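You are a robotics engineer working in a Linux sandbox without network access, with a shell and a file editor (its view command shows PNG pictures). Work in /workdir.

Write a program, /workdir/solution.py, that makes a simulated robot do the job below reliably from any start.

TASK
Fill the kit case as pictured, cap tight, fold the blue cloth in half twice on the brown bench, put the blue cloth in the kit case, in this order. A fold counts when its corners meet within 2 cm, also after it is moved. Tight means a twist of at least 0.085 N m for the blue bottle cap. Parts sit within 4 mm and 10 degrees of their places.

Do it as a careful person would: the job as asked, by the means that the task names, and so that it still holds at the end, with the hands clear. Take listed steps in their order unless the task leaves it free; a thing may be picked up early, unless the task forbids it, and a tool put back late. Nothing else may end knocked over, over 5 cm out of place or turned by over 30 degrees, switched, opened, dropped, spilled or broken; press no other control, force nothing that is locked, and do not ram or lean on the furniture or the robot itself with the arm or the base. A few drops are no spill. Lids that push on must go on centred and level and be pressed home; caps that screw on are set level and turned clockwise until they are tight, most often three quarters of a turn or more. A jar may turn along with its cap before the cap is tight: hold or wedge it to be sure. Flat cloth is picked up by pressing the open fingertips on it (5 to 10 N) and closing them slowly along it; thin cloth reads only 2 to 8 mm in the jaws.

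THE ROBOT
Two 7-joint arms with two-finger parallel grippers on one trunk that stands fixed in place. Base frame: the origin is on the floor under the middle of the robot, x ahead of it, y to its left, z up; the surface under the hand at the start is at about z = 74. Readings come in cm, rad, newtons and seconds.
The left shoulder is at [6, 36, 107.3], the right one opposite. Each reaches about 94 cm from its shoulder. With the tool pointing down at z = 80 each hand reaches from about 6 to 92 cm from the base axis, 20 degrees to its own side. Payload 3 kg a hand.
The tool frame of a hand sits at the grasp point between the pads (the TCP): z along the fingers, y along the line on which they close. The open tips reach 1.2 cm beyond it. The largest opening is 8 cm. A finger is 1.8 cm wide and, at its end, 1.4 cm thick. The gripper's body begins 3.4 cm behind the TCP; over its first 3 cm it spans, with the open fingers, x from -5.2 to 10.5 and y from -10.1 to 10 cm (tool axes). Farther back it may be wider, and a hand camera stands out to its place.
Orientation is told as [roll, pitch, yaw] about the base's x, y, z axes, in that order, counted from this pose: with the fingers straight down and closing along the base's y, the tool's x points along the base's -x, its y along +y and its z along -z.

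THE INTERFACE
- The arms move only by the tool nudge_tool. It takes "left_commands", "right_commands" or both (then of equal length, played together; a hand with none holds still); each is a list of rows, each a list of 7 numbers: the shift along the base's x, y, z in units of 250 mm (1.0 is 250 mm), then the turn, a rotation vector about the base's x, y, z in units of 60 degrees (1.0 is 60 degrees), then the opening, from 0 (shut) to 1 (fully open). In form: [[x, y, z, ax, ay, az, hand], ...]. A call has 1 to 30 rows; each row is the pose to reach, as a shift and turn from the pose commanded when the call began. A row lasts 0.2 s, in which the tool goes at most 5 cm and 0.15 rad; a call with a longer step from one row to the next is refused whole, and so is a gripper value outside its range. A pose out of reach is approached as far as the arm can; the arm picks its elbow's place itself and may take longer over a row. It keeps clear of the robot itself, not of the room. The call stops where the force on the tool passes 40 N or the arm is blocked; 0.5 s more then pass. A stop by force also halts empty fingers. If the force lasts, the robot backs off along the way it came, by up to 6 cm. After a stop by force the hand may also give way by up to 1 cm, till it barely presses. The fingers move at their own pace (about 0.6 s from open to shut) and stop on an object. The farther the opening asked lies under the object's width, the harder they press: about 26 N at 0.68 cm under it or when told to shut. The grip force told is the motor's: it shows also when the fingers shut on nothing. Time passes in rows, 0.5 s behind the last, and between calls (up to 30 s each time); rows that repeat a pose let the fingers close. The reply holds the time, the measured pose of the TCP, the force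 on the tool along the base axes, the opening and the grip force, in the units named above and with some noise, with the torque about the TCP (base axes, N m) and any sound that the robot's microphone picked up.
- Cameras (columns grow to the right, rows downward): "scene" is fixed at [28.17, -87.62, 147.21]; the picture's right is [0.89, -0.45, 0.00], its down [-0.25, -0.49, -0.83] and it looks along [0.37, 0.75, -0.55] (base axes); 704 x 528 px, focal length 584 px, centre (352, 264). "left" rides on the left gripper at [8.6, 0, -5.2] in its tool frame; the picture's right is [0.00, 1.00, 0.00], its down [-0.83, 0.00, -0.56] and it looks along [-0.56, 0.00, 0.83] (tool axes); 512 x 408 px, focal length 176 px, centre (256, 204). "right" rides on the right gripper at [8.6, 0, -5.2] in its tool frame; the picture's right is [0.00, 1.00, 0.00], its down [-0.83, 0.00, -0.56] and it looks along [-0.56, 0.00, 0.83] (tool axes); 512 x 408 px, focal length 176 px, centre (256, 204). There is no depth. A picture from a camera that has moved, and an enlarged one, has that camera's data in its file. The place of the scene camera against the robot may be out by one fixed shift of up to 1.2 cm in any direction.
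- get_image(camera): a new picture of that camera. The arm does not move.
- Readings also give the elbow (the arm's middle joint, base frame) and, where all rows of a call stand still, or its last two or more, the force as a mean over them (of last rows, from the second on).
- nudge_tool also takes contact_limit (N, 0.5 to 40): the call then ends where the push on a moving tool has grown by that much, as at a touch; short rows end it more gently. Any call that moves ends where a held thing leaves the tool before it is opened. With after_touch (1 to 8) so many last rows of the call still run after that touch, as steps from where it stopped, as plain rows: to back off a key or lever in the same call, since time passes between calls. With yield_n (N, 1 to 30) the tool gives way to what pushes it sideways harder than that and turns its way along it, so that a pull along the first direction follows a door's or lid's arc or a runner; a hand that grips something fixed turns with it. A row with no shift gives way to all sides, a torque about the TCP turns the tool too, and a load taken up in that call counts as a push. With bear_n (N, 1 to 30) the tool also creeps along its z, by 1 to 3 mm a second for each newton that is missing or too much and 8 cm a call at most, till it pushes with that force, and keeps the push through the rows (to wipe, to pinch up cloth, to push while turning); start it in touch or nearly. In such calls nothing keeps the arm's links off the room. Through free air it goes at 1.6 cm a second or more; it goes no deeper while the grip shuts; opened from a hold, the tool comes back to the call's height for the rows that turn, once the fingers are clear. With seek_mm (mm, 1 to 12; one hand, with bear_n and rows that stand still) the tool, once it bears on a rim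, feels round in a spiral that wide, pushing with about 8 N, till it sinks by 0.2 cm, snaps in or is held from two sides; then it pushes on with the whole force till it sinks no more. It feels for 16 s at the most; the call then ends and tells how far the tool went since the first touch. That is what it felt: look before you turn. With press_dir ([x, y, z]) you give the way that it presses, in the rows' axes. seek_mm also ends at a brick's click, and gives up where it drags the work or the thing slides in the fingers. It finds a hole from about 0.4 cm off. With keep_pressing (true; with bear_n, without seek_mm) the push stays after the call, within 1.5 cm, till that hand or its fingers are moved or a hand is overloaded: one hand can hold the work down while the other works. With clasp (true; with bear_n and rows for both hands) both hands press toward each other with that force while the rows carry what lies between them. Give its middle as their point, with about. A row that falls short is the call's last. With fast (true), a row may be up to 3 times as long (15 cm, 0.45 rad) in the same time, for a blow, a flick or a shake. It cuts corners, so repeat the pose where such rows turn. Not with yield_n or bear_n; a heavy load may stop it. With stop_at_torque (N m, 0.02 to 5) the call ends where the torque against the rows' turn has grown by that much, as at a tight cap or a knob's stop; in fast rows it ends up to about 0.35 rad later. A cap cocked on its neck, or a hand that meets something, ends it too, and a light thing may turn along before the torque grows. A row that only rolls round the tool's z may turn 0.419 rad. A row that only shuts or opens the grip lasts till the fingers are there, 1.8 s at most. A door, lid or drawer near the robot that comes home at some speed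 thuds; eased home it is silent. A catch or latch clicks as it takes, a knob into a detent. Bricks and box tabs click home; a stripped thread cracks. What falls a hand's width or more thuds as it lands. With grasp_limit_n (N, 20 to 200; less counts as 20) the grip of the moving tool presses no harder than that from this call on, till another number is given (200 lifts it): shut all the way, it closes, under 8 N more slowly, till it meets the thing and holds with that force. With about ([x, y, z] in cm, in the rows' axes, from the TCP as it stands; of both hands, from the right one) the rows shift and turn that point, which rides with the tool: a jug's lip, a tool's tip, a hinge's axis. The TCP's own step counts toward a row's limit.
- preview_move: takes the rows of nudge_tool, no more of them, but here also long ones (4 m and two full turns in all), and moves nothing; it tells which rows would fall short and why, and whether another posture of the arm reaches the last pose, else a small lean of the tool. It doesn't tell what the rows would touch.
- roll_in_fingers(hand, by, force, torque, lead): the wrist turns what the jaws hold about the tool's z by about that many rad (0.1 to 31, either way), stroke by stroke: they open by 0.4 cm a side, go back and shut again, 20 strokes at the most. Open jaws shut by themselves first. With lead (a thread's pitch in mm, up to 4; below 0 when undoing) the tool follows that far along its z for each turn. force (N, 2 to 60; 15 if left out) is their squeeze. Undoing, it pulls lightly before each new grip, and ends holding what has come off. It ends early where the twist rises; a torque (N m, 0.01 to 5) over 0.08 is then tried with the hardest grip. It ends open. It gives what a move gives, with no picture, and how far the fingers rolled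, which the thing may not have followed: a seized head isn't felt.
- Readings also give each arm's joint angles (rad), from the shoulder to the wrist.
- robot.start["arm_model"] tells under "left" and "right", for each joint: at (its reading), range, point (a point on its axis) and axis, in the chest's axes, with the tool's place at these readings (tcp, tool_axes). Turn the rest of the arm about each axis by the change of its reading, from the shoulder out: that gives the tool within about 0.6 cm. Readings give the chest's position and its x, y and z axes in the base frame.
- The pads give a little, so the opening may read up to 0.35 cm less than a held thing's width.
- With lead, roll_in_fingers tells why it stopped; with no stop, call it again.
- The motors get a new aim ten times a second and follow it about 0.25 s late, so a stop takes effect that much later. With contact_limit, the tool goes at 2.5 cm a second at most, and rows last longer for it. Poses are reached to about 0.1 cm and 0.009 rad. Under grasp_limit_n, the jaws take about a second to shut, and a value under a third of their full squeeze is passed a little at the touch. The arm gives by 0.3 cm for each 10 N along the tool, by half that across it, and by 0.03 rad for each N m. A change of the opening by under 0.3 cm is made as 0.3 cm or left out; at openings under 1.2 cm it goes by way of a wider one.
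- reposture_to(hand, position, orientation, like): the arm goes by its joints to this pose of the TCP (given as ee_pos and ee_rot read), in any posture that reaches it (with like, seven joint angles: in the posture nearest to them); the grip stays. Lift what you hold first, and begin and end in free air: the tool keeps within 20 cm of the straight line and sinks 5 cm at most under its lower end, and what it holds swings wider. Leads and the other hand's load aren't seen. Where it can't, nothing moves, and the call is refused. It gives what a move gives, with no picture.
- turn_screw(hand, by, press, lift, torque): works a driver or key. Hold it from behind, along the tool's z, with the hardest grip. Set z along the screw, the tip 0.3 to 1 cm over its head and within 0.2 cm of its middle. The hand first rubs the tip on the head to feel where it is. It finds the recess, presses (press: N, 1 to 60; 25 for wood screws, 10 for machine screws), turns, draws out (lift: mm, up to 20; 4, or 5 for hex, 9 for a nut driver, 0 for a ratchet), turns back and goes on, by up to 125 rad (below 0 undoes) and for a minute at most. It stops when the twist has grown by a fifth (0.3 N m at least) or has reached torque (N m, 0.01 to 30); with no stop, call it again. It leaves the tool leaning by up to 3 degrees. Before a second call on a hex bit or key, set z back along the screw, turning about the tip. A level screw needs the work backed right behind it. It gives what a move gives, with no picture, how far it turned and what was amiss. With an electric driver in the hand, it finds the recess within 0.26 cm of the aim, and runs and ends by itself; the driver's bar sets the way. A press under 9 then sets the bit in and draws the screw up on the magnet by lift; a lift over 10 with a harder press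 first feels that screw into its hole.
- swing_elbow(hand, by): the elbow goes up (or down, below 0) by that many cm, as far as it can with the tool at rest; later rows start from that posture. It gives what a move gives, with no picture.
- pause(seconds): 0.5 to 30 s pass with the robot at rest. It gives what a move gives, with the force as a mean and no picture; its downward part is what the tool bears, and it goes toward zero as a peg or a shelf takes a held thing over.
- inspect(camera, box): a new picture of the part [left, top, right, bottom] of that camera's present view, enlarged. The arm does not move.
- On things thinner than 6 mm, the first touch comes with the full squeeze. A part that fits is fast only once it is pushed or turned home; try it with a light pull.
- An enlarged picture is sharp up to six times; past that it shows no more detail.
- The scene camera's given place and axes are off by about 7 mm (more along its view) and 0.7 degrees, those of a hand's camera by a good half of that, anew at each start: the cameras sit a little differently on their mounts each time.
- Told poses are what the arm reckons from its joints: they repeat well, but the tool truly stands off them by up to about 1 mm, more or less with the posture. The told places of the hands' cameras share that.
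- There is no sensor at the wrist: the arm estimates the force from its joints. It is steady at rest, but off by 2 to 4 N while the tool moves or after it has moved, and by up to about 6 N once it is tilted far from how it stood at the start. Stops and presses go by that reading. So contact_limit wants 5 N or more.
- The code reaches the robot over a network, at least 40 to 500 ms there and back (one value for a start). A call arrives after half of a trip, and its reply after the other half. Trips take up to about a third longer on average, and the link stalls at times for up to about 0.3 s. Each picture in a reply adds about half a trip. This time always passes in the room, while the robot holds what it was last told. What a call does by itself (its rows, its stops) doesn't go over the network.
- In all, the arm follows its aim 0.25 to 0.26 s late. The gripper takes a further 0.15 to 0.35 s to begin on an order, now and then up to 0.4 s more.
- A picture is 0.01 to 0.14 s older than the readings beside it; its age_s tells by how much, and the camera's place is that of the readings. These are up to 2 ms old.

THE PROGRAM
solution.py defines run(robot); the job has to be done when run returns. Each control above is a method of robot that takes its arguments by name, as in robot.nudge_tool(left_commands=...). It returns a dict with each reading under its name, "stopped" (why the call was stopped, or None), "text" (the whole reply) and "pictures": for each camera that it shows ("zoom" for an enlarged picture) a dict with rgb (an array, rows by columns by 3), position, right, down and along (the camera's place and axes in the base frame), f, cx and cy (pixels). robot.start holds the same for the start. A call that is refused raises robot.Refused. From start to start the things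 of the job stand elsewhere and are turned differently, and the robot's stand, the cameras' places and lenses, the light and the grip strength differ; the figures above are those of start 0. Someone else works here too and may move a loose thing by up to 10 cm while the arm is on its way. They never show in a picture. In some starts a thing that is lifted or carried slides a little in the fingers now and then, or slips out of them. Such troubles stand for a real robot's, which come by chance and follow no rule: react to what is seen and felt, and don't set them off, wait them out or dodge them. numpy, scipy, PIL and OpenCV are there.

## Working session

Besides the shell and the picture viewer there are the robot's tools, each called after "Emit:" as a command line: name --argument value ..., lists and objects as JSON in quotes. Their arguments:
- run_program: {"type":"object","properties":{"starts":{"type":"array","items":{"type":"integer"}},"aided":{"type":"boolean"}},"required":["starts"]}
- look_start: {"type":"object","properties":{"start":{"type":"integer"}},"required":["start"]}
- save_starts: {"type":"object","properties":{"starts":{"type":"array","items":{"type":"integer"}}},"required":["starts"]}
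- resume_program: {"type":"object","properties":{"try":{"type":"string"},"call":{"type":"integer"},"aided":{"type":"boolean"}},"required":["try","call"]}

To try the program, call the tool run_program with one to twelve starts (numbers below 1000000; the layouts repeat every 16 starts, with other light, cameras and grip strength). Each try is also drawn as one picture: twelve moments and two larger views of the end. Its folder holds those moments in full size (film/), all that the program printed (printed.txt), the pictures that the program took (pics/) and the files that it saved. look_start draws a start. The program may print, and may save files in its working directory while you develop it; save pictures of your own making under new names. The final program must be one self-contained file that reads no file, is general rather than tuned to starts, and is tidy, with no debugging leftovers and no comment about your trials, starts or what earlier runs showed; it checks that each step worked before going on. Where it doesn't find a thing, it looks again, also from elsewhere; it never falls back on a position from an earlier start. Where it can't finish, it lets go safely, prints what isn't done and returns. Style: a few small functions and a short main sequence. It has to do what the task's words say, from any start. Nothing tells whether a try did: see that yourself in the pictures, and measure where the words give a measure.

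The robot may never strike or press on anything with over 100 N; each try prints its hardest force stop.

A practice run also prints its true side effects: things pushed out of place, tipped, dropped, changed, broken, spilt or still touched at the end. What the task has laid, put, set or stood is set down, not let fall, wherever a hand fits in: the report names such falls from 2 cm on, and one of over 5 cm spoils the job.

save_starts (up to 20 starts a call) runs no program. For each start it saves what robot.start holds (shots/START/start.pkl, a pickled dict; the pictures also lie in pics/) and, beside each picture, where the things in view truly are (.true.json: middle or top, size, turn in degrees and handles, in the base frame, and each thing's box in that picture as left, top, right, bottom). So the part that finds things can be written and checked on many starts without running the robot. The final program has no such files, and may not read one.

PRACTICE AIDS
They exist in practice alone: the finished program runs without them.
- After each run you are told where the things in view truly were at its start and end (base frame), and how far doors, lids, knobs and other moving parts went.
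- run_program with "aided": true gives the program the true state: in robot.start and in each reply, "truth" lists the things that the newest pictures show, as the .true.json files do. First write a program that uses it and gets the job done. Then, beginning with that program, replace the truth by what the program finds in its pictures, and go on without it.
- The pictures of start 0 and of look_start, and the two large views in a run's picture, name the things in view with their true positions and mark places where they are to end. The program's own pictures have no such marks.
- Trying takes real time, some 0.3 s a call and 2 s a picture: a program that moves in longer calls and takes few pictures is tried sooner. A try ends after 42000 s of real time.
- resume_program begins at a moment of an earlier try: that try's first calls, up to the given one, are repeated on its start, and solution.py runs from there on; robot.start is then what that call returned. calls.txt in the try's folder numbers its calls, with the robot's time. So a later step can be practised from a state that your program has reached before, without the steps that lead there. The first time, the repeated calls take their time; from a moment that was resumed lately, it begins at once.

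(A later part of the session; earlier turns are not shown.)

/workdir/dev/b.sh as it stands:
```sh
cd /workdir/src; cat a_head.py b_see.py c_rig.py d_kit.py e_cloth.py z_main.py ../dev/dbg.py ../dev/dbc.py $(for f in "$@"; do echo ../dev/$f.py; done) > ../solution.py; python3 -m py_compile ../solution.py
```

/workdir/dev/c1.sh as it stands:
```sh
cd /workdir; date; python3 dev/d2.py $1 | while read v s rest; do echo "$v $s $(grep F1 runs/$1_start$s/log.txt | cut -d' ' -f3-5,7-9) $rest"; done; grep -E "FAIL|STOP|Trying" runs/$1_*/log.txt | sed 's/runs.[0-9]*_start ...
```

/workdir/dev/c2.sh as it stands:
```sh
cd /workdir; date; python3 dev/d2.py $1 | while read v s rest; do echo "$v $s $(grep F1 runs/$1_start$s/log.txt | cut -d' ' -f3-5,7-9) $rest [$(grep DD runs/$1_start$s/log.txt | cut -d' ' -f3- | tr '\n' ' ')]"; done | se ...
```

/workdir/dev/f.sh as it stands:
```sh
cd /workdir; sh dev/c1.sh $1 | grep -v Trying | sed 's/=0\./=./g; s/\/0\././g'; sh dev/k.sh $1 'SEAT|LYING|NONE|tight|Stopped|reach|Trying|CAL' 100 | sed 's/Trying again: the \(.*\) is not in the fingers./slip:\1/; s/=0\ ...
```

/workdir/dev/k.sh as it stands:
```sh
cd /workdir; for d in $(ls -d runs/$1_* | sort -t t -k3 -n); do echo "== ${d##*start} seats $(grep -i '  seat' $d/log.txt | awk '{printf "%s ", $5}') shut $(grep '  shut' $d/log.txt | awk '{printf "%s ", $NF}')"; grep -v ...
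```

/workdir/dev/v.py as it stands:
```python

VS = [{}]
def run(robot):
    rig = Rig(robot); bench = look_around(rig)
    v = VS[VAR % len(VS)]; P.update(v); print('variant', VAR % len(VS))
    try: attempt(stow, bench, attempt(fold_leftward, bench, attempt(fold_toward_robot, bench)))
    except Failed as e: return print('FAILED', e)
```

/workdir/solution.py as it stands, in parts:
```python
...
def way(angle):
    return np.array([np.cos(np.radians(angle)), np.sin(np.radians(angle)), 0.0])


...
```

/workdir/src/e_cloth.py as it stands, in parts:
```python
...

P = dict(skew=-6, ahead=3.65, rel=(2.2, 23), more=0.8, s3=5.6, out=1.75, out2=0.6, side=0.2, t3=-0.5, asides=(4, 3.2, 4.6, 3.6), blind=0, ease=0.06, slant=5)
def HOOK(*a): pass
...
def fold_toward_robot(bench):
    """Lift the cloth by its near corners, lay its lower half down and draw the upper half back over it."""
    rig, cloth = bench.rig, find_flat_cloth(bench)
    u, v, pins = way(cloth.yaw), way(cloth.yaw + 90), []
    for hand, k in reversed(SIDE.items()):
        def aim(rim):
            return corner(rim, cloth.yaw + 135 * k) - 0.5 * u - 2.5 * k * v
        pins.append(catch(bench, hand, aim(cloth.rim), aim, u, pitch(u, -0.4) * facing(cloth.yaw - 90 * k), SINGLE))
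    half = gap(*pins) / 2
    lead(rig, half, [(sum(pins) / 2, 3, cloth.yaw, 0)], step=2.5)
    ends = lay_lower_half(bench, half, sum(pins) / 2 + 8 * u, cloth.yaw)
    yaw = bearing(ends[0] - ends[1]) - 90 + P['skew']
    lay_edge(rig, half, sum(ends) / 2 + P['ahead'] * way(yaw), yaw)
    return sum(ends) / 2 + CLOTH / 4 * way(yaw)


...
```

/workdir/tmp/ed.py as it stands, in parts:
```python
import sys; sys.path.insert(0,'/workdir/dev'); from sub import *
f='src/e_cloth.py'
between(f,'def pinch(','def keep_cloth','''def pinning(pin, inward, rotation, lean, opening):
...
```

Emit:
run_program --starts '[322,323,324,325,326,327,328,329,332,333,334,335]' --aided true

```text
start 322: the program ran to its end; ended at 726 s after 372 calls; force stops 0; side effects: none; picture: runs/184_start322/film.png
truly, at the start (base frame, cm): silver dip bottle middle [42.5, 35.9, 77.6], turned 15.0 degrees; red polish pot middle [39.1, 20.5, 76.1], turned -105.0 degrees; round brush middle [58.3, 29.7, 79.2], turned 72.0 degrees; blue bottle cap middle [45.2, 17.8, 74.8], turned 147.0 degrees; white pot lid middle [51.2, 25.2, 74.5], turned -174.0 degrees; blue cloth middle [47.2, -3.1, 74.0], its own corners [[30.1, 11.1, 74.1], [33.0, -19.0, 74.1], [63.3, -16.7, 74.1], [60.4, 13.4, 74.1]], 100% lying open; brown bench top [59.0, -2.0, 74.0], turned -90.0 degrees; kit case top [41.0, -32.0, 74.4], turned -90.0 degrees; brush block middle [58.3, 29.7, 75.2], turned -108.0 degrees; kit case middle [44.0, -32.0, 75.5], turned -90.0 degrees; care kit leaflet middle [77.0, 8.0, 87.3], turned -101.0 degrees
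truly, at the end (base frame, cm): silver dip bottle middle [54.7, -25.5, 78.0], turned -26.0 degrees; red polish pot middle [54.7, -32.7, 76.5], turned -96.0 degrees; round brush middle [54.6, -39.2, 79.1], turned 67.0 degrees; blue bottle cap middle [54.7, -25.5, 81.0], turned -131.0 degrees; white pot lid middle [54.7, -32.7, 78.5], turned -169.0 degrees; blue cloth middle [40.8, -34.3, 74.8], its own corners [[32.5, -27.3, 74.5], [33.7, -27.1, 75.0], [34.3, -27.5, 75.4], [33.6, -27.4, 74.5]], 27% lying open; brown bench top [59.0, -2.0, 74.0], turned -90.0 degrees; kit case top [41.1, -32.1, 74.4], turned -90.0 degrees; kit case middle [44.1, -32.1, 75.5], turned -90.0 degrees; brush block middle [58.3, 29.7, 75.2], turned -108.0 degrees

start 323: the program ran to its end; ended at 801 s after 440 calls; force stops 0; side effects: none; picture: runs/184_start323/film.png
truly, at the start (base frame, cm): silver dip bottle middle [39.7, 26.0, 77.6], turned 147.0 degrees; red polish pot middle [69.7, 16.2, 76.2], turned 85.0 degrees; round brush middle [51.9, 34.2, 79.2], turned 119.0 degrees; blue bottle cap middle [64.9, 40.7, 74.8], turned 70.0 degrees; white pot lid middle [40.7, 39.1, 74.5], turned 68.0 degrees; blue cloth middle [57.2, 5.3, 74.0], its own corners [[40.7, 20.2, 74.1], [42.4, -10.1, 74.1], [72.7, -9.0, 74.1], [71.1, 21.2, 74.1]], 100% lying open; brown bench top [64.0, 3.0, 74.0], turned -90.0 degrees; kit case top [46.0, -27.0, 74.4], turned -90.0 degrees; brush block middle [51.9, 34.2, 75.2], turned -61.0 degrees; kit case middle [49.0, -27.0, 75.5], turned -90.0 degrees
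truly, at the end (base frame, cm): silver dip bottle middle [59.8, -20.6, 78.0], turned 118.0 degrees; red polish pot middle [59.7, -27.8, 76.5], turned 109.0 degrees; round brush middle [59.7, -34.2, 79.1], turned 110.0 degrees; blue bottle cap middle [59.8, -20.6, 81.0], turned -154.0 degrees; white pot lid middle [59.7, -27.8, 78.5], turned 57.0 degrees; blue cloth middle [45.9, -28.1, 74.8], its own corners [[38.8, -20.6, 74.6], [39.3, -20.4, 75.1], [39.6, -20.6, 75.2], [39.8, -20.5, 74.5]], 26% lying open; brown bench top [64.0, 3.0, 74.0], turned -90.0 degrees; kit case top [46.2, -27.1, 74.4], turned -90.0 degrees; kit case middle [49.2, -27.1, 75.5], turned -90.0 degrees; brush block middle [51.9, 34.2, 75.2], turned -61.0 degrees; care kit leaflet middle [83.7, -9.0, 87.3], turned -94.0 degrees

start 324: the program ran to its end; ended at 713 s after 394 calls; force stops 0; side effects: none; picture: runs/184_start324/film.png
truly, at the start (base frame, cm): silver dip bottle middle [42.5, 38.1, 77.6], turned -62.0 degrees; red polish pot middle [51.6, 26.2, 76.1], turned -141.0 degrees; round brush middle [58.8, 34.0, 79.2], turned 97.0 degrees; blue bottle cap middle [57.8, 27.0, 74.8], turned -94.0 degrees; white pot lid middle [41.2, 30.8, 74.5], turned 141.0 degrees; blue cloth middle [49.1, 2.2, 74.0], its own corners [[33.4, 17.9, 74.1], [33.5, -12.3, 74.1], [63.8, -12.9, 74.1], [63.8, 17.4, 74.1]], 100% lying open; brown bench top [64.0, 3.0, 74.0], turned -90.0 degrees; kit case top [46.0, -27.0, 74.4], turned -90.0 degrees; kit case middle [49.0, -27.0, 75.5], turned -90.0 degrees; brush block middle [58.8, 34.0, 75.2], turned -83.0 degrees; care kit leaflet middle [85.4, 14.3, 87.3], turned -95.0 degrees
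truly, at the end (base frame, cm): silver dip bottle middle [59.7, -20.4, 78.0], turned 39.0 degrees; red polish pot middle [59.6, -27.5, 76.5], turned -140.0 degrees; round brush middle [59.5, -34.0, 79.1], turned 84.0 degrees; blue bottle cap middle [59.7, -20.4, 81.0], turned -110.0 degrees; white pot lid middle [59.6, -27.5, 78.5], turned 148.0 degrees; blue cloth middle [45.7, -28.8, 74.8], its own corners [[37.8, -21.8, 74.5], [38.8, -21.5, 75.2], [38.8, -22.2, 75.4], [38.6, -21.8, 74.5]], 26% lying open; brown bench top [64.0, 3.0, 74.0], turned -90.0 degrees; kit case top [46.1, -27.0, 74.4], turned -90.0 degrees; kit case middle [49.1, -27.0, 75.5], turned -90.0 degrees; brush block middle [58.8, 34.0, 75.2], turned -83.0 degrees

start 325: the program ran to its end; ended at 847 s after 418 calls; force stops 0; side effects: none; picture: runs/184_start325/film.png
truly, at the start (base frame, cm): silver dip bottle middle [51.9, 21.5, 77.6], turned 180.0 degrees; red polish pot middle [71.7, 29.1, 76.1], turned -112.0 degrees; round brush middle [54.9, 28.1, 79.2], turned 83.0 degrees; blue bottle cap middle [68.2, 19.9, 74.8], turned -161.0 degrees; white pot lid middle [49.5, 36.3, 74.5], turned -71.0 degrees; blue cloth middle [60.0, -1.9, 74.0], its own corners [[43.7, 13.2, 74.1], [45.0, -17.1, 74.1], [75.3, -16.4, 74.1], [74.1, 13.9, 74.1]], 100% lying open; brown bench top [69.0, -2.0, 74.0], turned -90.0 degrees; kit case top [51.0, -32.0, 74.4], turned -90.0 degrees; kit case middle [54.0, -32.0, 75.5], turned -90.0 degrees; brush block middle [54.9, 28.1, 75.2], turned -97.0 degrees; care kit leaflet middle [88.3, 3.4, 87.3], turned -96.0 degrees
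truly, at the end (base frame, cm): silver dip bottle middle [64.7, -25.3, 78.0], turned 154.0 degrees; red polish pot middle [64.7, -32.5, 76.5], turned -92.0 degrees; round brush middle [64.7, -38.9, 79.1], turned 84.0 degrees; blue bottle cap middle [64.7, -25.3, 81.0], turned -47.0 degrees; white pot lid middle [64.7, -32.5, 78.5], turned -91.0 degrees; blue cloth middle [50.8, -32.8, 74.8], its own corners [[42.8, -26.0, 74.6], [43.6, -25.8, 75.4], [44.0, -26.1, 75.3], [43.5, -26.0, 74.5]], 26% lying open; brown bench top [69.0, -2.0, 74.0], turned -90.0 degrees; kit case top [51.2, -31.9, 74.4], turned -90.0 degrees; kit case middle [54.2, -31.9, 75.5], turned -90.0 degrees; brush block middle [54.9, 28.1, 75.2], turned -97.0 degrees

start 326: the program ran to its end; ended at 713 s after 358 calls; force stops 0; side effects: none; picture: runs/184_start326/film.png
truly, at the start (base frame, cm): silver dip bottle middle [42.4, 17.3, 77.6], turned 95.0 degrees; red polish pot middle [47.6, 25.9, 76.1], turned 19.0 degrees; round brush middle [65.8, 28.8, 79.2], turned 113.0 degrees; blue bottle cap middle [33.7, 19.5, 74.8], turned 112.0 degrees; white pot lid middle [74.7, 17.6, 74.5], turned -156.0 degrees; blue cloth middle [42.4, -1.1, 74.0], its own corners [[26.3, 14.2, 74.1], [27.2, -16.0, 74.1], [57.5, -15.8, 74.1], [56.7, 14.5, 74.1]], 100% lying open; brown bench top [59.0, -2.0, 74.0], turned -90.0 degrees; kit case top [41.0, -32.0, 74.4], turned -90.0 degrees; care kit leaflet middle [77.3, -9.7, 87.3], turned -85.0 degrees; brush block middle [65.8, 28.8, 75.2], turned -67.0 degrees; kit case middle [44.0, -32.0, 75.5], turned -90.0 degrees
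truly, at the end (base frame, cm): silver dip bottle middle [54.7, -25.6, 78.0], turned -148.0 degrees; red polish pot middle [54.7, -32.6, 76.5], turned 36.0 degrees; round brush middle [54.7, -39.0, 79.1], turned 104.0 degrees; blue bottle cap middle [54.7, -25.6, 81.0], turned 40.0 degrees; white pot lid middle [54.7, -32.6, 78.5], turned -74.0 degrees; blue cloth middle [40.8, -34.3, 74.9], its own corners [[33.2, -27.1, 74.6], [34.1, -26.9, 75.6], [33.7, -27.5, 75.6], [34.4, -27.0, 74.6]], 26% lying open; brown bench top [59.0, -2.0, 74.0], turned -90.0 degrees; kit case top [41.2, -32.0, 74.4], turned -90.0 degrees; kit case middle [44.2, -32.0, 75.5], turned -90.0 degrees; care kit leaflet middle [77.1, -10.6, 87.3], turned -84.0 degrees; brush block middle [65.8, 28.8, 75.2], turned -67.0 degrees

start 327: the program ran to its end; ended at 683 s after 370 calls; force stops 0; side effects: none; picture: runs/184_start327/film.png
truly, at the start (base frame, cm): silver dip bottle middle [37.9, 48.3, 77.6], turned 138.0 degrees; red polish pot middle [33.7, 35.4, 76.1], turned 39.0 degrees; round brush middle [59.0, 23.6, 79.2], turned 81.0 degrees; blue bottle cap middle [48.4, 21.5, 74.8], turned -63.0 degrees; white pot lid middle [31.5, 24.7, 74.5], turned -101.0 degrees; blue cloth middle [36.0, 3.5, 74.0], its own corners [[19.8, 18.6, 74.1], [20.9, -11.6, 74.1], [51.3, -11.0, 74.1], [50.1, 19.2, 74.1]], 100% lying open; brown bench top [54.0, 3.0, 74.0], turned -90.0 degrees; kit case top [36.0, -27.0, 74.4], turned -90.0 degrees; brush block middle [59.0, 23.6, 75.2], turned -99.0 degrees; kit case middle [39.0, -27.0, 75.5], turned -90.0 degrees; care kit leaflet middle [76.8, -5.4, 87.3], turned -91.0 degrees
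truly, at the end (base frame, cm): silver dip bottle middle [49.6, -20.4, 78.0], turned 71.0 degrees; red polish pot middle [49.4, -27.6, 76.5], turned 39.0 degrees; round brush middle [49.4, -34.1, 79.1], turned 75.0 degrees; blue bottle cap middle [49.6, -20.4, 81.0], turned 105.0 degrees; white pot lid middle [49.4, -27.6, 78.5], turned -98.0 degrees; blue cloth middle [35.8, -28.6, 74.8], its own corners [[27.5, -21.8, 74.5], [28.3, -21.8, 75.6], [28.9, -22.0, 75.4], [28.6, -21.7, 74.5]], 27% lying open; brown bench top [54.0, 3.0, 74.0], turned -90.0 degrees; kit case top [36.1, -27.0, 74.4], turned -90.0 degrees; kit case middle [39.1, -27.0, 75.5], turned -90.0 degrees; care kit leaflet middle [76.8, -5.4, 87.3], turned -91.0 degrees

start 328: the program ran to its end; ended at 662 s after 328 calls; force stops 0; side effects: none; picture: runs/184_start328/film.png
truly, at the start (base frame, cm): silver dip bottle middle [47.5, 26.4, 77.6], turned -97.0 degrees; red polish pot middle [53.3, 19.0, 76.1], turned 121.0 degrees; round brush middle [74.3, 18.1, 79.2], turned 71.0 degrees; blue bottle cap middle [42.1, 16.7, 74.8], turned 82.0 degrees; white pot lid middle [69.8, 35.3, 74.5], turned 95.0 degrees; blue cloth middle [56.9, -2.9, 74.0], its own corners [[41.0, 12.6, 74.1], [41.5, -17.7, 74.1], [71.9, -17.7, 74.1], [71.4, 12.5, 74.1]], 100% lying open; brown bench top [69.0, -2.0, 74.0], turned -90.0 degrees; kit case top [51.0, -32.0, 74.4], turned -90.0 degrees; kit case middle [54.0, -32.0, 75.5], turned -90.0 degrees; care kit leaflet middle [87.7, -13.6, 87.3], turned -102.0 degrees
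truly, at the end (base frame, cm): silver dip bottle middle [64.7, -25.4, 78.0], turned -129.0 degrees; red polish pot middle [64.6, -32.6, 76.5], turned 140.0 degrees; round brush middle [64.5, -39.0, 79.1], turned 75.0 degrees; blue bottle cap middle [64.7, -25.4, 81.0], turned -98.0 degrees; white pot lid middle [64.6, -32.6, 78.5], turned 86.0 degrees; blue cloth middle [49.9, -33.8, 74.8], its own corners [[43.2, -25.6, 74.5], [44.1, -25.6, 75.3], [43.1, -27.3, 75.7], [43.9, -25.7, 74.5]], 27% lying open; brown bench top [69.0, -2.0, 74.0], turned -90.0 degrees; kit case top [51.2, -32.0, 74.4], turned -90.0 degrees; kit case middle [54.2, -32.0, 75.5], turned -90.0 degrees; care kit leaflet middle [87.7, -13.6, 87.3], turned -102.0 degrees

start 329: the program ran to its end; ended at 713 s after 374 calls; force stops 0; side effects: none; picture: runs/184_start329/film.png
truly, at the start (base frame, cm): silver dip bottle middle [47.3, 23.5, 77.6], turned 160.0 degrees; red polish pot middle [38.3, 24.6, 76.1], turned -163.0 degrees; round brush middle [71.7, 18.7, 79.2], turned 104.0 degrees; blue bottle cap middle [56.7, 24.3, 74.8], turned -17.0 degrees; white pot lid middle [64.1, 21.4, 74.5], turned -71.0 degrees; blue cloth middle [57.1, -3.5, 74.0], its own corners [[39.9, 10.6, 74.1], [43.0, -19.5, 74.1], [73.3, -17.0, 74.1], [70.2, 13.1, 74.1]], 100% lying open; brown bench top [69.0, -2.0, 74.0], turned -90.0 degrees; kit case top [51.0, -32.0, 74.4], turned -90.0 degrees; kit case middle [54.0, -32.0, 75.5], turned -90.0 degrees; care kit leaflet middle [88.0, 1.1, 87.3], turned -89.0 degrees; brush block middle [71.7, 18.7, 75.2], turned -76.0 degrees
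truly, at the end (base frame, cm): silver dip bottle middle [64.8, -25.5, 78.0], turned 161.0 degrees; red polish pot middle [64.7, -32.6, 76.5], turned -159.0 degrees; round brush middle [64.6, -39.1, 79.1], turned 108.0 degrees; blue bottle cap middle [64.8, -25.5, 81.0], turned 109.0 degrees; white pot lid middle [64.7, -32.6, 78.5], turned -66.0 degrees; blue cloth middle [51.0, -32.8, 74.8], its own corners [[43.2, -25.2, 74.5], [44.3, -25.1, 75.6], [44.7, -25.6, 75.5], [44.4, -25.5, 74.5]], 26% lying open; brown bench top [69.0, -2.0, 74.0], turned -90.0 degrees; kit case top [51.2, -32.0, 74.4], turned -90.0 degrees; kit case middle [54.2, -32.0, 75.5], turned -90.0 degrees

start 332: the program ran to its end; ended at 737 s after 347 calls; force stops 0; side effects: none; picture: runs/184_start332/film.png
truly, at the start (base frame, cm): silver dip bottle middle [64.6, 27.9, 77.6], turned -18.0 degrees; red polish pot middle [48.7, 21.5, 76.1], turned 161.0 degrees; round brush middle [70.7, 20.5, 79.2], turned 67.0 degrees; blue bottle cap middle [58.5, 32.6, 74.8], turned -101.0 degrees; white pot lid middle [44.9, 28.4, 74.5], turned -148.0 degrees; blue cloth middle [49.7, -7.0, 74.0], its own corners [[31.3, 5.4, 74.1], [37.2, -24.3, 74.1], [67.1, -18.9, 74.1], [61.2, 10.8, 74.1]], 100% lying open; brown bench top [64.0, -7.0, 74.0], turned -90.0 degrees; kit case top [46.0, -37.0, 74.4], turned -90.0 degrees; kit case middle [49.0, -37.0, 75.5], turned -90.0 degrees; care kit leaflet middle [84.4, -12.3, 87.3], turned -87.0 degrees; brush block middle [70.7, 20.5, 75.2], turned -113.0 degrees
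truly, at the end (base frame, cm): silver dip bottle middle [59.6, -30.4, 78.0], turned -53.0 degrees; red polish pot middle [59.5, -37.6, 76.5], turned 176.0 degrees; round brush middle [59.4, -44.1, 79.1], turned 63.0 degrees; blue bottle cap middle [59.6, -30.4, 81.0], turned 55.0 degrees; white pot lid middle [59.5, -37.6, 78.5], turned -137.0 degrees; blue cloth middle [45.8, -38.0, 74.8], its own corners [[38.1, -30.8, 74.5], [39.0, -30.7, 75.4], [39.2, -30.9, 75.5], [39.0, -31.0, 74.5]], 26% lying open; brown bench top [64.0, -7.0, 74.0], turned -90.0 degrees; kit case top [46.1, -37.0, 74.4], turned -90.0 degrees; kit case middle [49.1, -37.0, 75.5], turned -90.0 degrees; care kit leaflet middle [84.4, -12.3, 87.3], turned -87.0 degrees

start 333: the program ran to its end; ended at 854 s after 415 calls; force stops 0; side effects: none; picture: runs/184_start333/film.png
truly, at the start (base frame, cm): silver dip bottle middle [49.0, 33.4, 77.6], turned 43.0 degrees; red polish pot middle [53.9, 23.8, 76.1], turned -135.0 degrees; round brush middle [63.9, 19.2, 79.2], turned 95.0 degrees; blue bottle cap middle [47.2, 21.2, 74.8], turned 39.0 degrees; white pot lid middle [64.5, 34.8, 74.5], turned 169.0 degrees; blue cloth middle [57.0, -3.2, 74.0], its own corners [[39.2, 10.2, 74.1], [43.6, -19.8, 74.1], [73.7, -16.0, 74.1], [69.4, 13.9, 74.1]], 100% lying open; brown bench top [69.0, -2.0, 74.0], turned -90.0 degrees; kit case top [51.0, -32.0, 74.4], turned -90.0 degrees; brush block middle [63.9, 19.2, 75.2], turned -85.0 degrees; kit case middle [54.0, -32.0, 75.5], turned -90.0 degrees; care kit leaflet middle [88.5, 1.6, 87.3], turned -79.0 degrees
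truly, at the end (base frame, cm): silver dip bottle middle [64.7, -25.3, 78.0], turned 37.0 degrees; red polish pot middle [64.6, -32.5, 76.5], turned -123.0 degrees; round brush middle [64.6, -38.9, 79.1], turned 105.0 degrees; blue bottle cap middle [64.7, -25.3, 81.0], turned -122.0 degrees; white pot lid middle [64.6, -32.5, 78.5], turned 170.0 degrees; blue cloth middle [50.8, -33.4, 74.8], its own corners [[42.8, -26.3, 74.5], [43.5, -26.3, 75.6], [44.0, -26.6, 75.4], [43.9, -26.4, 74.5]], 26% lying open; brown bench top [69.0, -2.0, 74.0], turned -90.0 degrees; kit case top [51.1, -31.9, 74.4], turned -90.0 degrees; kit case middle [54.1, -31.9, 75.5], turned -90.0 degrees

start 334: the program ran to its end; ended at 809 s after 381 calls; force stops 0; side effects: none; picture: runs/184_start334/film.png
truly, at the start (base frame, cm): silver dip bottle middle [62.7, 29.0, 77.6], turned -15.0 degrees; red polish pot middle [58.5, 36.8, 76.1], turned 177.0 degrees; round brush middle [51.0, 27.1, 79.2], turned 98.0 degrees; blue bottle cap middle [31.4, 29.9, 74.8], turned -59.0 degrees; white pot lid middle [40.1, 24.7, 74.5], turned -43.0 degrees; blue cloth middle [43.3, 0.8, 74.0], its own corners [[28.4, 17.2, 74.1], [27.0, -13.0, 74.1], [57.3, -15.0, 74.1], [58.7, 15.3, 74.1]], 100% lying open; brown bench top [54.0, -2.0, 74.0], turned -90.0 degrees; kit case top [36.0, -32.0, 74.4], turned -90.0 degrees; care kit leaflet middle [70.1, -4.0, 87.3], turned -90.0 degrees; brush block middle [51.0, 27.1, 75.2], turned -82.0 degrees; kit case middle [39.0, -32.0, 75.5], turned -90.0 degrees
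truly, at the end (base frame, cm): silver dip bottle middle [49.6, -25.4, 78.0], turned -39.0 degrees; red polish pot middle [49.5, -32.5, 76.5], turned 149.0 degrees; round brush middle [49.5, -39.0, 79.1], turned 81.0 degrees; blue bottle cap middle [49.6, -25.4, 81.1], turned 76.0 degrees; white pot lid middle [49.5, -32.4, 78.5], turned -19.0 degrees; blue cloth middle [35.8, -33.3, 74.8], its own corners [[27.9, -26.2, 74.5], [28.9, -26.0, 75.4], [29.1, -26.4, 75.3], [28.9, -26.0, 74.5]], 26% lying open; brown bench top [54.0, -2.0, 74.0], turned -90.0 degrees; kit case top [36.1, -32.0, 74.4], turned -90.0 degrees; kit case middle [39.1, -32.0, 75.5], turned -90.0 degrees; brush block middle [51.0, 27.2, 75.2], turned -82.0 degrees; care kit leaflet middle [70.1, -4.0, 87.3], turned -90.0 degrees

start 335: the program ran to its end; ended at 676 s after 351 calls; force stops 0; side effects: none; picture: runs/184_start335/film.png
truly, at the start (base frame, cm): silver dip bottle middle [58.3, 35.1, 77.6], turned 6.0 degrees; red polish pot middle [40.8, 33.1, 76.1], turned 111.0 degrees; round brush middle [58.0, 19.9, 79.2], turned 88.0 degrees; blue bottle cap middle [33.4, 16.9, 74.8], turned -130.0 degrees; white pot lid middle [25.6, 20.6, 74.5], turned 136.0 degrees; blue cloth middle [41.8, -2.0, 74.0], its own corners [[24.9, 12.4, 74.1], [27.4, -17.7, 74.1], [57.7, -15.8, 74.1], [55.2, 14.3, 74.1]], 100% lying open; brown bench top [54.0, -2.0, 74.0], turned -90.0 degrees; kit case top [36.0, -32.0, 74.4], turned -90.0 degrees; care kit leaflet middle [73.2, -14.8, 87.3], turned -95.0 degrees; brush block middle [58.0, 19.9, 75.2], turned -92.0 degrees; kit case middle [39.0, -32.0, 75.5], turned -90.0 degrees
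truly, at the end (base frame, cm): silver dip bottle middle [49.6, -25.4, 78.0], turned -56.0 degrees; red polish pot middle [49.7, -32.5, 76.5], turned 97.0 degrees; round brush middle [49.5, -39.0, 79.1], turned 75.0 degrees; blue bottle cap middle [49.6, -25.4, 81.0], turned -21.0 degrees; white pot lid middle [49.7, -32.5, 78.5], turned 135.0 degrees; blue cloth middle [36.0, -33.4, 74.8], its own corners [[28.1, -26.2, 74.6], [29.4, -26.0, 75.5], [29.6, -26.3, 75.5], [28.8, -26.3, 74.5]], 26% lying open; brown bench top [54.0, -2.0, 74.0], turned -90.0 degrees; kit case top [36.1, -32.0, 74.4], turned -90.0 degrees; kit case middle [39.1, -32.0, 75.5], turned -90.0 degrees; care kit leaflet middle [73.2, -14.8, 87.3], turned -95.0 degrees
```

```bash
cd /workdir; sh dev/c2.sh 184 | head -16; echo; sh dev/f.sh 184 | tail -14
```

```text
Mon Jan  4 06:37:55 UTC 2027
- 322 L -11 -9 R 0 4 B -15 -13 -9|-3 5 -3 =1.5 C -11 0 1|0 0 -14 =2.0 t0.9/.15=.54 t0.6/.24=.41 s1.4 .6 .3 > -10 2 6|1 2 -4 =2.0 > -11 1 7|1 3 -1 =2.0 [85 82 90 82>103 101 105 89 ]
- 323 L -10 -6 R 3 4 B -12 -12 -11|-4 -2 -8 =1.6 C -10 -7 -6|-2 -3 -16 =1.9 t1.4/.14=.51 t0.8/.32=.55 s1.5 1.0 .6 .2 > -9 -5 -10|-1 0 -10 =1.7 > -9 -5 -6|-1 0 -6 =1.2 > -10 -5 -2|-1 1 -1 =1.0 [87 83 85 79>102 101 103 89 ]
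- 324 L -8 -6 R 2 3 B -13 -11 -9|-2 7 -2 =1.5 C -9 0 -2|-1 -1 -15 =1.7 t1.5/.11=.38 t0.6/.21=.41 s1.5 .9 .9 .7 > -8 1 -1|-1 1 -9 =1.5 > -8 1 -1|0 1 -8 =1.4 > -9 2 2|0 4 -3 =1.5 > -8 2 2|0 3 -4 =1.4 [83 81 90 81>102 101 105 88 ]
- 325 L -7 -4 R 1 5 B -12 -9 -6|-2 2 -4 =1.2 C -8 0 0|-1 -2 -15 =1.7 t1.5/.10=.37 t0.5/.27=.4 s1.6 .6 .5 .5 > -7 1 4|0 2 -3 =1.3 > -7 1 5|0 2 -2 =1.4 > -7 1 5|0 2 -1 =1.4 [87 84 88 82>103 101 104 89 ]
- 326 L -11 -11 R 5 0 B -16 -11 -13|-4 5 -4 =1.7 C -12 -3 -9|-1 0 -15 =1.9 t1.5/.21=.32 t0.4/.27=.62 s1.5 1.0 .8 .6 > -12 -2 -9|-1 1 -8 =1.6 > -12 -3 -9|-1 1 -6 =1.5 > -12 -3 -7|-1 1 -5 =1.4 > -12 -3 -7|-1 1 -5 =1.4 [84 79 89 80>96 97 104 91 ]
- 327 L -10 -6 R -1 4 B -15 -14 -10|-1 1 -7 =1.7 C -12 -5 -3|-1 -2 -15 =1.8 t1.4/.18=.46 t0.9/.18=.52 s1.5 .6 .4 > -11 -4 1|0 0 -5 =1.6 > -11 -3 3|-1 -1 -3 =1.7 [86 85 87 79>103 102 104 89 ]
- 328 L -11 -6 R 4 1 B -13 -11 -13|-1 3 -6 =1.6 C -7 2 -1|0 -1 -15 =1.8 t1.4/.10=.43 t1.1/.27=.39 s1.5 1.6 1.6 1.6 > -8 2 -7|-1 -1 -18 =2.3 > -8 2 -7|0 0 -16 =2.1 > -7 2 -7|1 0 -16 =2.1 > -7 2 -8|1 1 -16 =2.2 [87 85 89 80>102 101 105 89 ]
- 329 L -10 -7 R 4 -1 B -14 -12 -11|-4 3 -6 =1.5 C -12 -2 0|2 3 -11 =2.0 t1.5/.12=.39 t0.6/.26=.39 s1.5 .7 .7 .5 > -12 -1 2|2 4 -2 =1.8 > -12 -1 2|2 4 -2 =1.8 > -12 -1 3|3 4 -1 =1.8 > -12 -1 3|3 4 -1 =1.8 [85 81 88 79>103 100 105 88 ]
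- 332 L -11 -7 R 5 0 B -15 -12 -10|-3 5 -2 =1.5 C -9 -1 -2|1 -1 -15 =2.0 t1.4/.12=.39 t0.5/.24=.42 s1.7 1.0 .8 .4 > -9 0 -1|2 2 -5 =1.5 > -9 0 -1|2 2 -3 =1.4 > -9 0 2|2 3 1 =1.5 [83 81 90 81>101 100 105 90 ]
- 333 L -12 -7 R 1 3 B -17 -16 -13|-3 2 -7 =1.8 C -10 -4 -4|0 -1 -15 =1.8 t1.6/.17=.55 t0.6/.25=.58 s1.6 .6 .7 .4 > -11 -4 -1|1 0 -4 =1.4 > -11 -4 -1|1 1 -4 =1.4 > -11 -4 1|1 1 -2 =1.5 [85 82 87 78>103 100 103 87 ]
- 334 L -11 -10 R 6 2 B -16 -12 -14|-4 3 -7 =1.8 C -11 -2 -3|-2 -1 -15 =1.7 t1.5/.16=.42 t0.8/.20=.38 s1.5 .5 .5 > -11 -1 1|-2 0 -4 =1.5 > -10 0 2|-2 0 -4 =1.5 [85 81 88 78>101 98 104 87 ]
- 335 L -6 -7 R 2 4 B -11 -9 -7|-1 1 -7 =1.3 C -7 4 3|-1 -1 -15 =1.9 t1.5/.14=.41 t0.9/.20=.38 s1.5 .7 .6 .4 > -7 5 5|1 3 -4 =1.6 > -7 5 6|1 3 -2 =1.6 > -7 6 8|1 3 0 =1.8 [87 86 88 81>102 103 105 90 ]
322 Trying again: the cloth is not where it was.
323 STOP #73 stopped in row 22 (left hand): the held thing left the tool; the commanded pose is now the measur
323 Trying again: the cap is not in the fingers.

334 STOP #145 stopped in row 22 (left hand): the held thing left the tool; the commanded pose is now the measu

322 1 3 1 2 1 t0.5.15=.82 t0.3.17=.2 ; Trying again: the cloth is not where it was.
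323 1 3 1 1 9 t0.5.12=.22 t0.4.14=.22 ; slip:cap; SEAT brush True 9 [83.26 83.33 80.91] [-0.02 -0.02] 0.99
324 1 1 1 1 1 t0.4.13=.22 t0.6.17=.22 ; tight False [ 59.61 -20.4 81.29]; slip:pot
325 1 3 1 1 1 t0.4.16=.22 t0.2.16=.22 ; slip:pot; slip:lid; slip:lid
326 1 3 1 1 1 t0.4.15=.24 t0.3.22=.22 ; tight False [ 54.75 -25.42 81.55]
327 1 1 7 1 2 t0.6.11=.2 t0.6.16=.2 ; SEAT pot True 7 [80.9 80.92 78.65] [ 0.08 -0.12] 0.60
328 1 1 1 1 1 t0.2.21=.24 t0.3.14=.22 
329 1 1 1 1 2 t0.3.16=.21 t0.3.16=.21 ; slip:pot
332 1 1 1 1 1 t0.3.13=.23 t0.4.16=.21 
333 1 1 1 1 0 1 t0.6.11=.21 t0.3.19=.23 ; slip:bottle; slip:pot; slip:lid; SEAT brush False 0 [] [ 0.2 -0.03] 0.99
334 1 3 1 8 1 t0.5.14=.19 t0.4.17=.22 ; slip:pot; SEAT lid True 8 [80.11 80.08 79.63] [0.02 0.09] 0.87; #370 right hand out of reach, approached as far as the arm can: row 3 (row 3: joint 4 at its end (
335 1 2 1 1 1 t0.5.16=.22 t0.6.16=.22 ; #348 right hand out of reach, approached as far as the arm can: row 3 (row 3: joint 4 at its end (
```

```bash
cd /workdir; cat dev/f1p.py; for r in 183 184; do grep -h F1 runs/${r}_*/log.txt | cut -c1-150; echo; done
```

```text
import glob,cv2,numpy as np,re,sys
ims=[]
for d in sorted(glob.glob(f'/workdir/runs/{sys.argv[1]}_*')):
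    L=open(d+'/log.txt').read(); m=re.search(r'^(\d+) f1err',L,re.M)
    if not m: continue
    t=int(m.group(1)); calls=[float(l.split()[1]) for l in open(d+'/calls.txt') if l.split()[-1]=='inspect']
    n=np.argmin(abs(np.array(calls)-t))+1
    fs=[f for f in sorted(glob.glob(d+'/pics/*.png'),key=lambda f:int(f.split('/')[-1].split('_')[0])) if '/000_' not in f]
    im=cv2.resize(cv2.imread(fs[n-1]),(520,416))[120:290,100:420].copy(); cv2.putText(im,d[14:],(3,14),0,.5,(0,255,255),1); ims.append(im)
while len(ims)%4: ims.append(ims[0]*0)
cv2.imwrite('/workdir/tmp/a.png',np.vstack([np.hstack(ims[i:i+4]) for i in range(0,len(ims),4)]))
134 F1 L -6 -6 0 R 8 3 1 size 15.7 drag 1 -3 half 12.6 laid 15 1 1 | 5 -1 1 seen -3 0 | 1 0 held -2 23 -13 | -5 -23 -12
186 F1 L -5 -5 0 R 7 1 3 size 15.7 drag 1 0 half 12.7 laid 7 -3 1 | 6 -6 1 seen -2 -1 | 0 -1 held -6 23 -12 | -1 -22 -9
158 F1 L 3 -3 2 R 6 4 3 size 15.9 drag 1 -1 half 12.6 laid 15 0 1 | 8 -2 1 seen -2 0 | -1 1 held -4 24 -12 | -4 -23 -10
121 F1 L 1 -4 3 R 8 4 1 size 15.7 drag 0 -4 half 12.6 laid 22 2 1 | 6 0 1 seen -5 0 | 0 0 held -4 24 -12 | -2 -23 -13
133 F1 L -6 -4 0 R 5 2 2 size 15.7 drag 0 -2 half 12.6 laid 18 0 1 | 10 -2 1 seen -4 0 | -2 0 held -4 24 -13 | -6 -23 -11
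526 F1 L -3 -3 4 R -3 7 0 size 15.4 drag 0 -4 half 12.2 laid 7 -19 1 | 26 -20 1 seen -2 0 | -5 1 held -5 25 -13 | -4 -19 -12
142 F1 L 2 -4 2 R 6 7 1 size 16.0 drag 1 -2 half 12.6 laid 16 3 1 | 4 1 1 seen -4 0 | -1 -1 held -2 24 -12 | -2 -23 -13
137 F1 L 2 -4 2 R 8 2 1 size 15.7 drag 0 0 half 12.6 laid 8 -2 1 | 3 -4 1 seen -1 0 | 2 -1 held -4 23 -14 | -3 -23 -12
152 F1 L 4 -3 3 R 7 6 3 size 16.0 drag 1 -1 half 12.7 laid 3 -8 1 | 8 -10 1 seen 0 1 | -1 0 held -3 22 -13 | -3 -23 -9
198 F1 L -1 -6 3 R 9 1 2 size 15.7 drag 1 -1 half 12.6 laid 3 -3 1 | 0 -6 1 seen -2 -1 | 0 0 held -2 22 -12 | -4 -24 -11
136 F1 L -3 -3 1 R 9 2 3 size 15.9 drag 0 -5 half 12.7 laid 27 2 1 | 8 0 1 seen -6 0 | 0 0 held -3 23 -12 | -3 -23 -10
162 F1 L -5 -6 0 R 6 1 1 size 15.7 drag 0 -1 half 12.6 laid 13 2 1 | 3 -1 1 seen -2 -1 | 0 1 held -7 24 -12 | -4 -23 -12

596 F1 L -11 -9 0 R 0 4 6 size 15.6 drag 0 -3 half 12.5 laid 23 1 1 | 7 0 1 seen -5 0 | 0 -1 held -5 24 -12 | -14 -18 -9
664 F1 L -10 -6 0 R 3 4 2 size 15.6 drag 0 -3 half 12.6 laid 17 2 1 | 5 0 1 seen -3 0 | 1 0 held -5 25 -13 | -6 -24 -12
573 F1 L -8 -6 0 R 2 3 1 size 15.6 drag 0 -1 half 12.6 laid 11 -1 1 | 5 -4 1 seen -2 0 | 0 0 held -4 23 -12 | -5 -23 -11
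701 F1 L -7 -4 0 R 1 5 1 size 15.7 drag 0 -3 half 12.5 laid 24 2 1 | 8 0 1 seen -5 0 | 0 0 held -4 24 -13 | -5 -24 -12
549 F1 L -11 -11 3 R 5 0 1 size 15.6 drag 0 -4 half 12.5 laid 27 3 1 | 8 1 1 seen -5 -1 | 1 0 held -4 25 -12 | -4 -24 -11
535 F1 L -10 -6 0 R -1 4 0 size 15.5 drag 0 -2 half 12.5 laid 10 -2 1 | 6 -4 1 seen -3 -1 | -2 0 held -5 24 -12 | -4 -24 -11
518 F1 L -11 -6 1 R 4 1 1 size 15.7 drag 0 -6 half 12.6 laid 32 5 1 | 8 4 1 seen -7 0 | -1 -2 held -7 23 -10 | -4 -23 -12
564 F1 L -10 -7 0 R 4 -1 2 size 15.5 drag 1 -1 half 12.6 laid 8 -2 1 | 5 -4 1 seen -1 1 | 0 0 held -3 23 -13 | -6 -23 -11
585 F1 L -11 -7 0 R 5 0 3 size 15.6 drag 1 -2 half 12.7 laid 9 -1 1 | 5 -4 1 seen -3 -1 | 0 0 held -5 24 -13 | -2 -20 -11
712 F1 L -12 -7 0 R 1 3 1 size 15.5 drag 0 -3 half 12.5 laid 14 -1 1 | 6 -3 1 seen -3 -1 | -1 1 held -4 24 -12 | -4 -24 -11
653 F1 L -11 -10 1 R 6 2 1 size 15.6 drag 0 -3 half 12.6 laid 25 0 1 | 12 -2 1 seen -3 0 | -1 0 held -5 23 -12 | -2 -25 -11
514 F1 L -6 -7 3 R 2 4 3 size 15.6 drag 0 -1 half 12.6 laid 12 2 1 | 4 -1 1 seen -2 0 | 1 0 held -6 23 -11 | -4 -23 -12
```

```bash
cd /workdir; python3 dev/f1p.py 183; cp tmp/a.png tmp/b.png; python3 dev/f1p.py 184; python3 -c "
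import cv2,numpy as np
cv2.imwrite('tmp/a.png',np.vstack([cv2.imread('tmp/b.png'),cv2.imread('tmp/a.png')]))"
```

```text
(no output)
```

View /workdir/tmp/a.png

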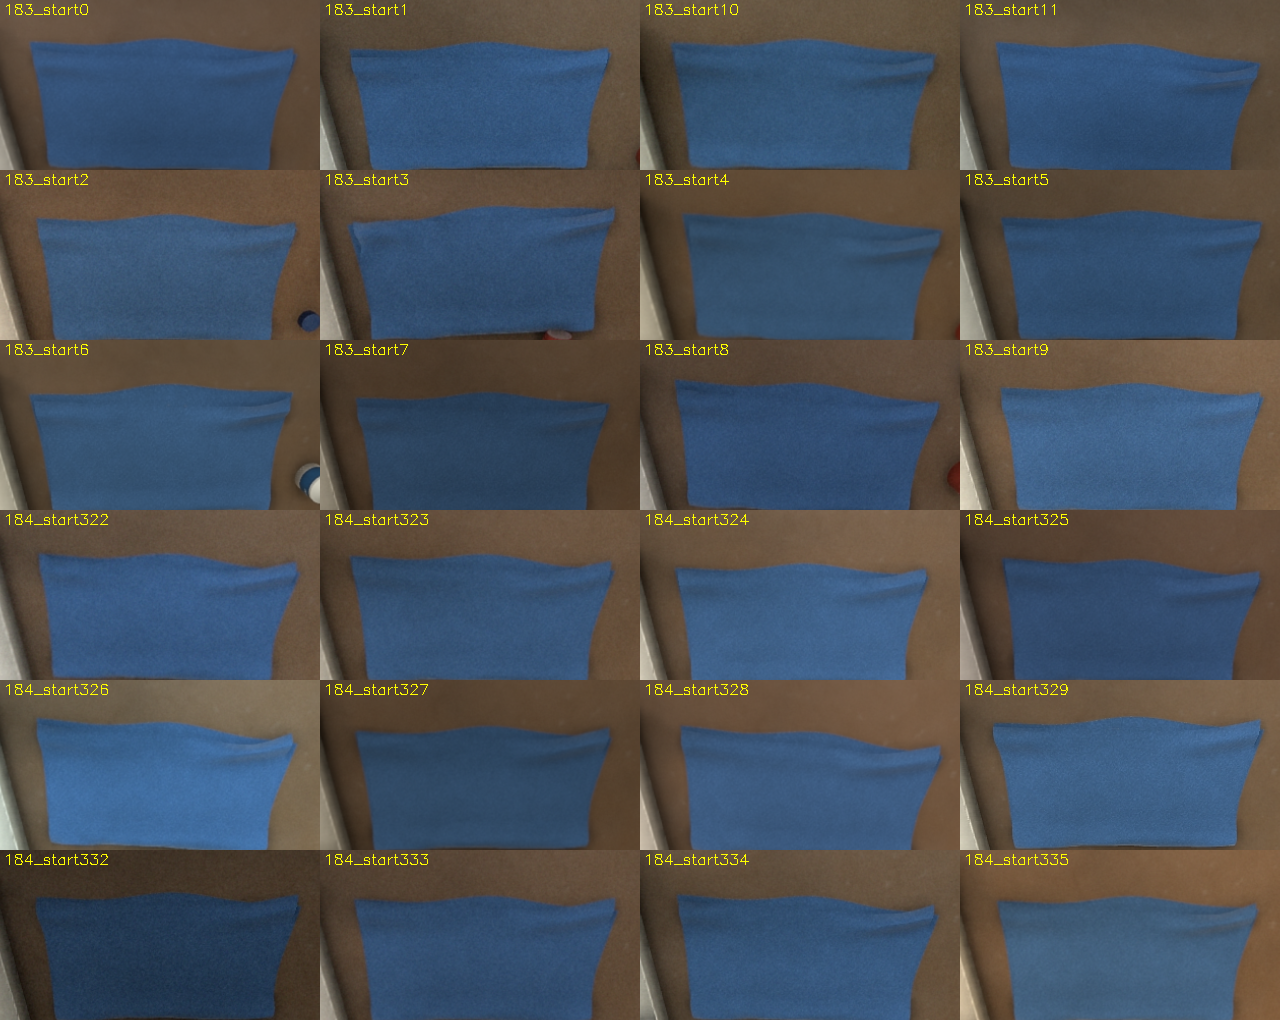

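```bash
cd /workdir; python3 - <<'E'
import re
p='src/e_cloth.py'; s=open(p).read()
a="sum(ends) / 2 + P['ahead'] * way(yaw), yaw)"
assert a in s
s=s.replace(a,"sum(ends) / 2 + P['ahead'] * way(yaw) + P['lat'] * way(yaw + 90), yaw)")
s=s.replace("P = dict(","P = dict(lat=0, ")
open(p,'w').write(s)
E
sed -i 's/^VS = .*/VS = [dict(skew=0, ahead=2.6, lat=0.1), dict(skew=-2, ahead=2.9, lat=0.3), dict(skew=-3.5, ahead=3.1, lat=0.7)]/' dev/v.py; sh dev/b.sh u v full; grep -n "^P = \|^VS\|'lat'" solution.py; grep -n -B12 -A3 "Trying" runs/184_start322/log.txt | cut -c1-200; grep "reach" runs/184_start33[45]/log.txt | cut -c1-400; tail -12 runs/184_start328/log.txt | cut -c1-200
```

```text
933:P = dict(lat=0, skew=-6, ahead=3.65, rel=(2.2, 23), more=0.8, s3=5.6, out=1.75, out2=0.6, side=0.2, t3=-0.5, asides=(4, 3.2, 4.6, 3.6), blind=0, ease=0.06, slant=5)
1129:    lay_edge(rig, half, sum(ends) / 2 + P['ahead'] * way(yaw) + P['lat'] * way(yaw + 90), yaw)
1325:VS = [dict(skew=0, ahead=2.6, lat=0.1), dict(skew=-2, ahead=2.9, lat=0.3), dict(skew=-3.5, ahead=3.1, lat=0.7)]
4-150 locate #83 right cap [0.05 0.01] 148 
5-196   seat cap True 3 [82.96 82.98 82.1 ] [ 0.02 -0.19] 1.13
6-258 locate #144 right pot [-0.03 -0.02] 79 
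7-288   seat pot True 1 [78.46] [ 0.11 -0.2 ] 0.62
8-302 locate #168 left lid [-0.09 -0.05] 6 
9-336 locate #184 right lid [ 0.04 -0.1 ] 83 
10-373   seat lid True 2 [79.93 79.5 ] [ 0.08 -0.05] 0.84
11-373   #208 heard: snap
12-393 locate #216 left brush [0.14 0.04] 13 
13-428 locate #234 right brush [0.02 0.04] 83 
14-460   seat brush True 1 [80.91] [ 0.05 -0.02] 0.98
15-494   shut #267 right t0.5/0.15=0.82
16:503 Trying again: the cloth is not where it was.
17-550   shut #294 right t0.3/0.17=0.2
18-566   shut #301 left t0.6/0.15=0.24
19-578 LAY 18 -1 7 0
runs/184_start334/log.txt:777   #370 right hand out of reach, approached as far as the arm can: row 3 (row 3: joint 4 at its end (1 is at the shoulder); short by 1.1 cm and 0.0 rad)
runs/184_start335/log.txt:667   #348 right hand out of reach, approached as far as the arm can: row 3 (row 3: joint 4 at its end (1 is at the shoulder); short by 1.7 cm and 0.0 rad)
595 pinched x -1.3 -1.1 -1.3  y  0.0  0.4 -1.2  z 0.0 1.1 1.0 top 3.7 None SP 2.0
595   shut #296 right t1.1/0.27=0.39
612 case  x -0.7  0.2 -0.1  y  0.0 -0.1 -1.5  z 0.0 0.7 0.9 top 3.0 [15.4 15.1] SP 1.8
612 short 1.5
624 case  x -0.8  0.2 -0.7  y -0.1 -0.1 -1.8  z 0.0 0.8 1.2 top 3.0 [15.4 15.3] SP 2.3
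624 short 1.6
636 case  x -0.8  0.2 -0.7  y  0.0  0.0 -1.6  z 0.0 0.8 1.2 top 2.9 [15.5 15.5] SP 2.1
636 short 1.6
648 case  x -0.7  0.2 -0.7  y  0.1  0.0 -1.6  z 0.0 0.8 1.1 top 2.9 [15.5 15.5] SP 2.1
648 short 1.6
662 case  x -0.7  0.2 -0.8  y  0.1  0.1 -1.6  z 0.0 0.8 1.2 top 2.9 [15.5 15.4] SP 2.2
662 The job is done.
```

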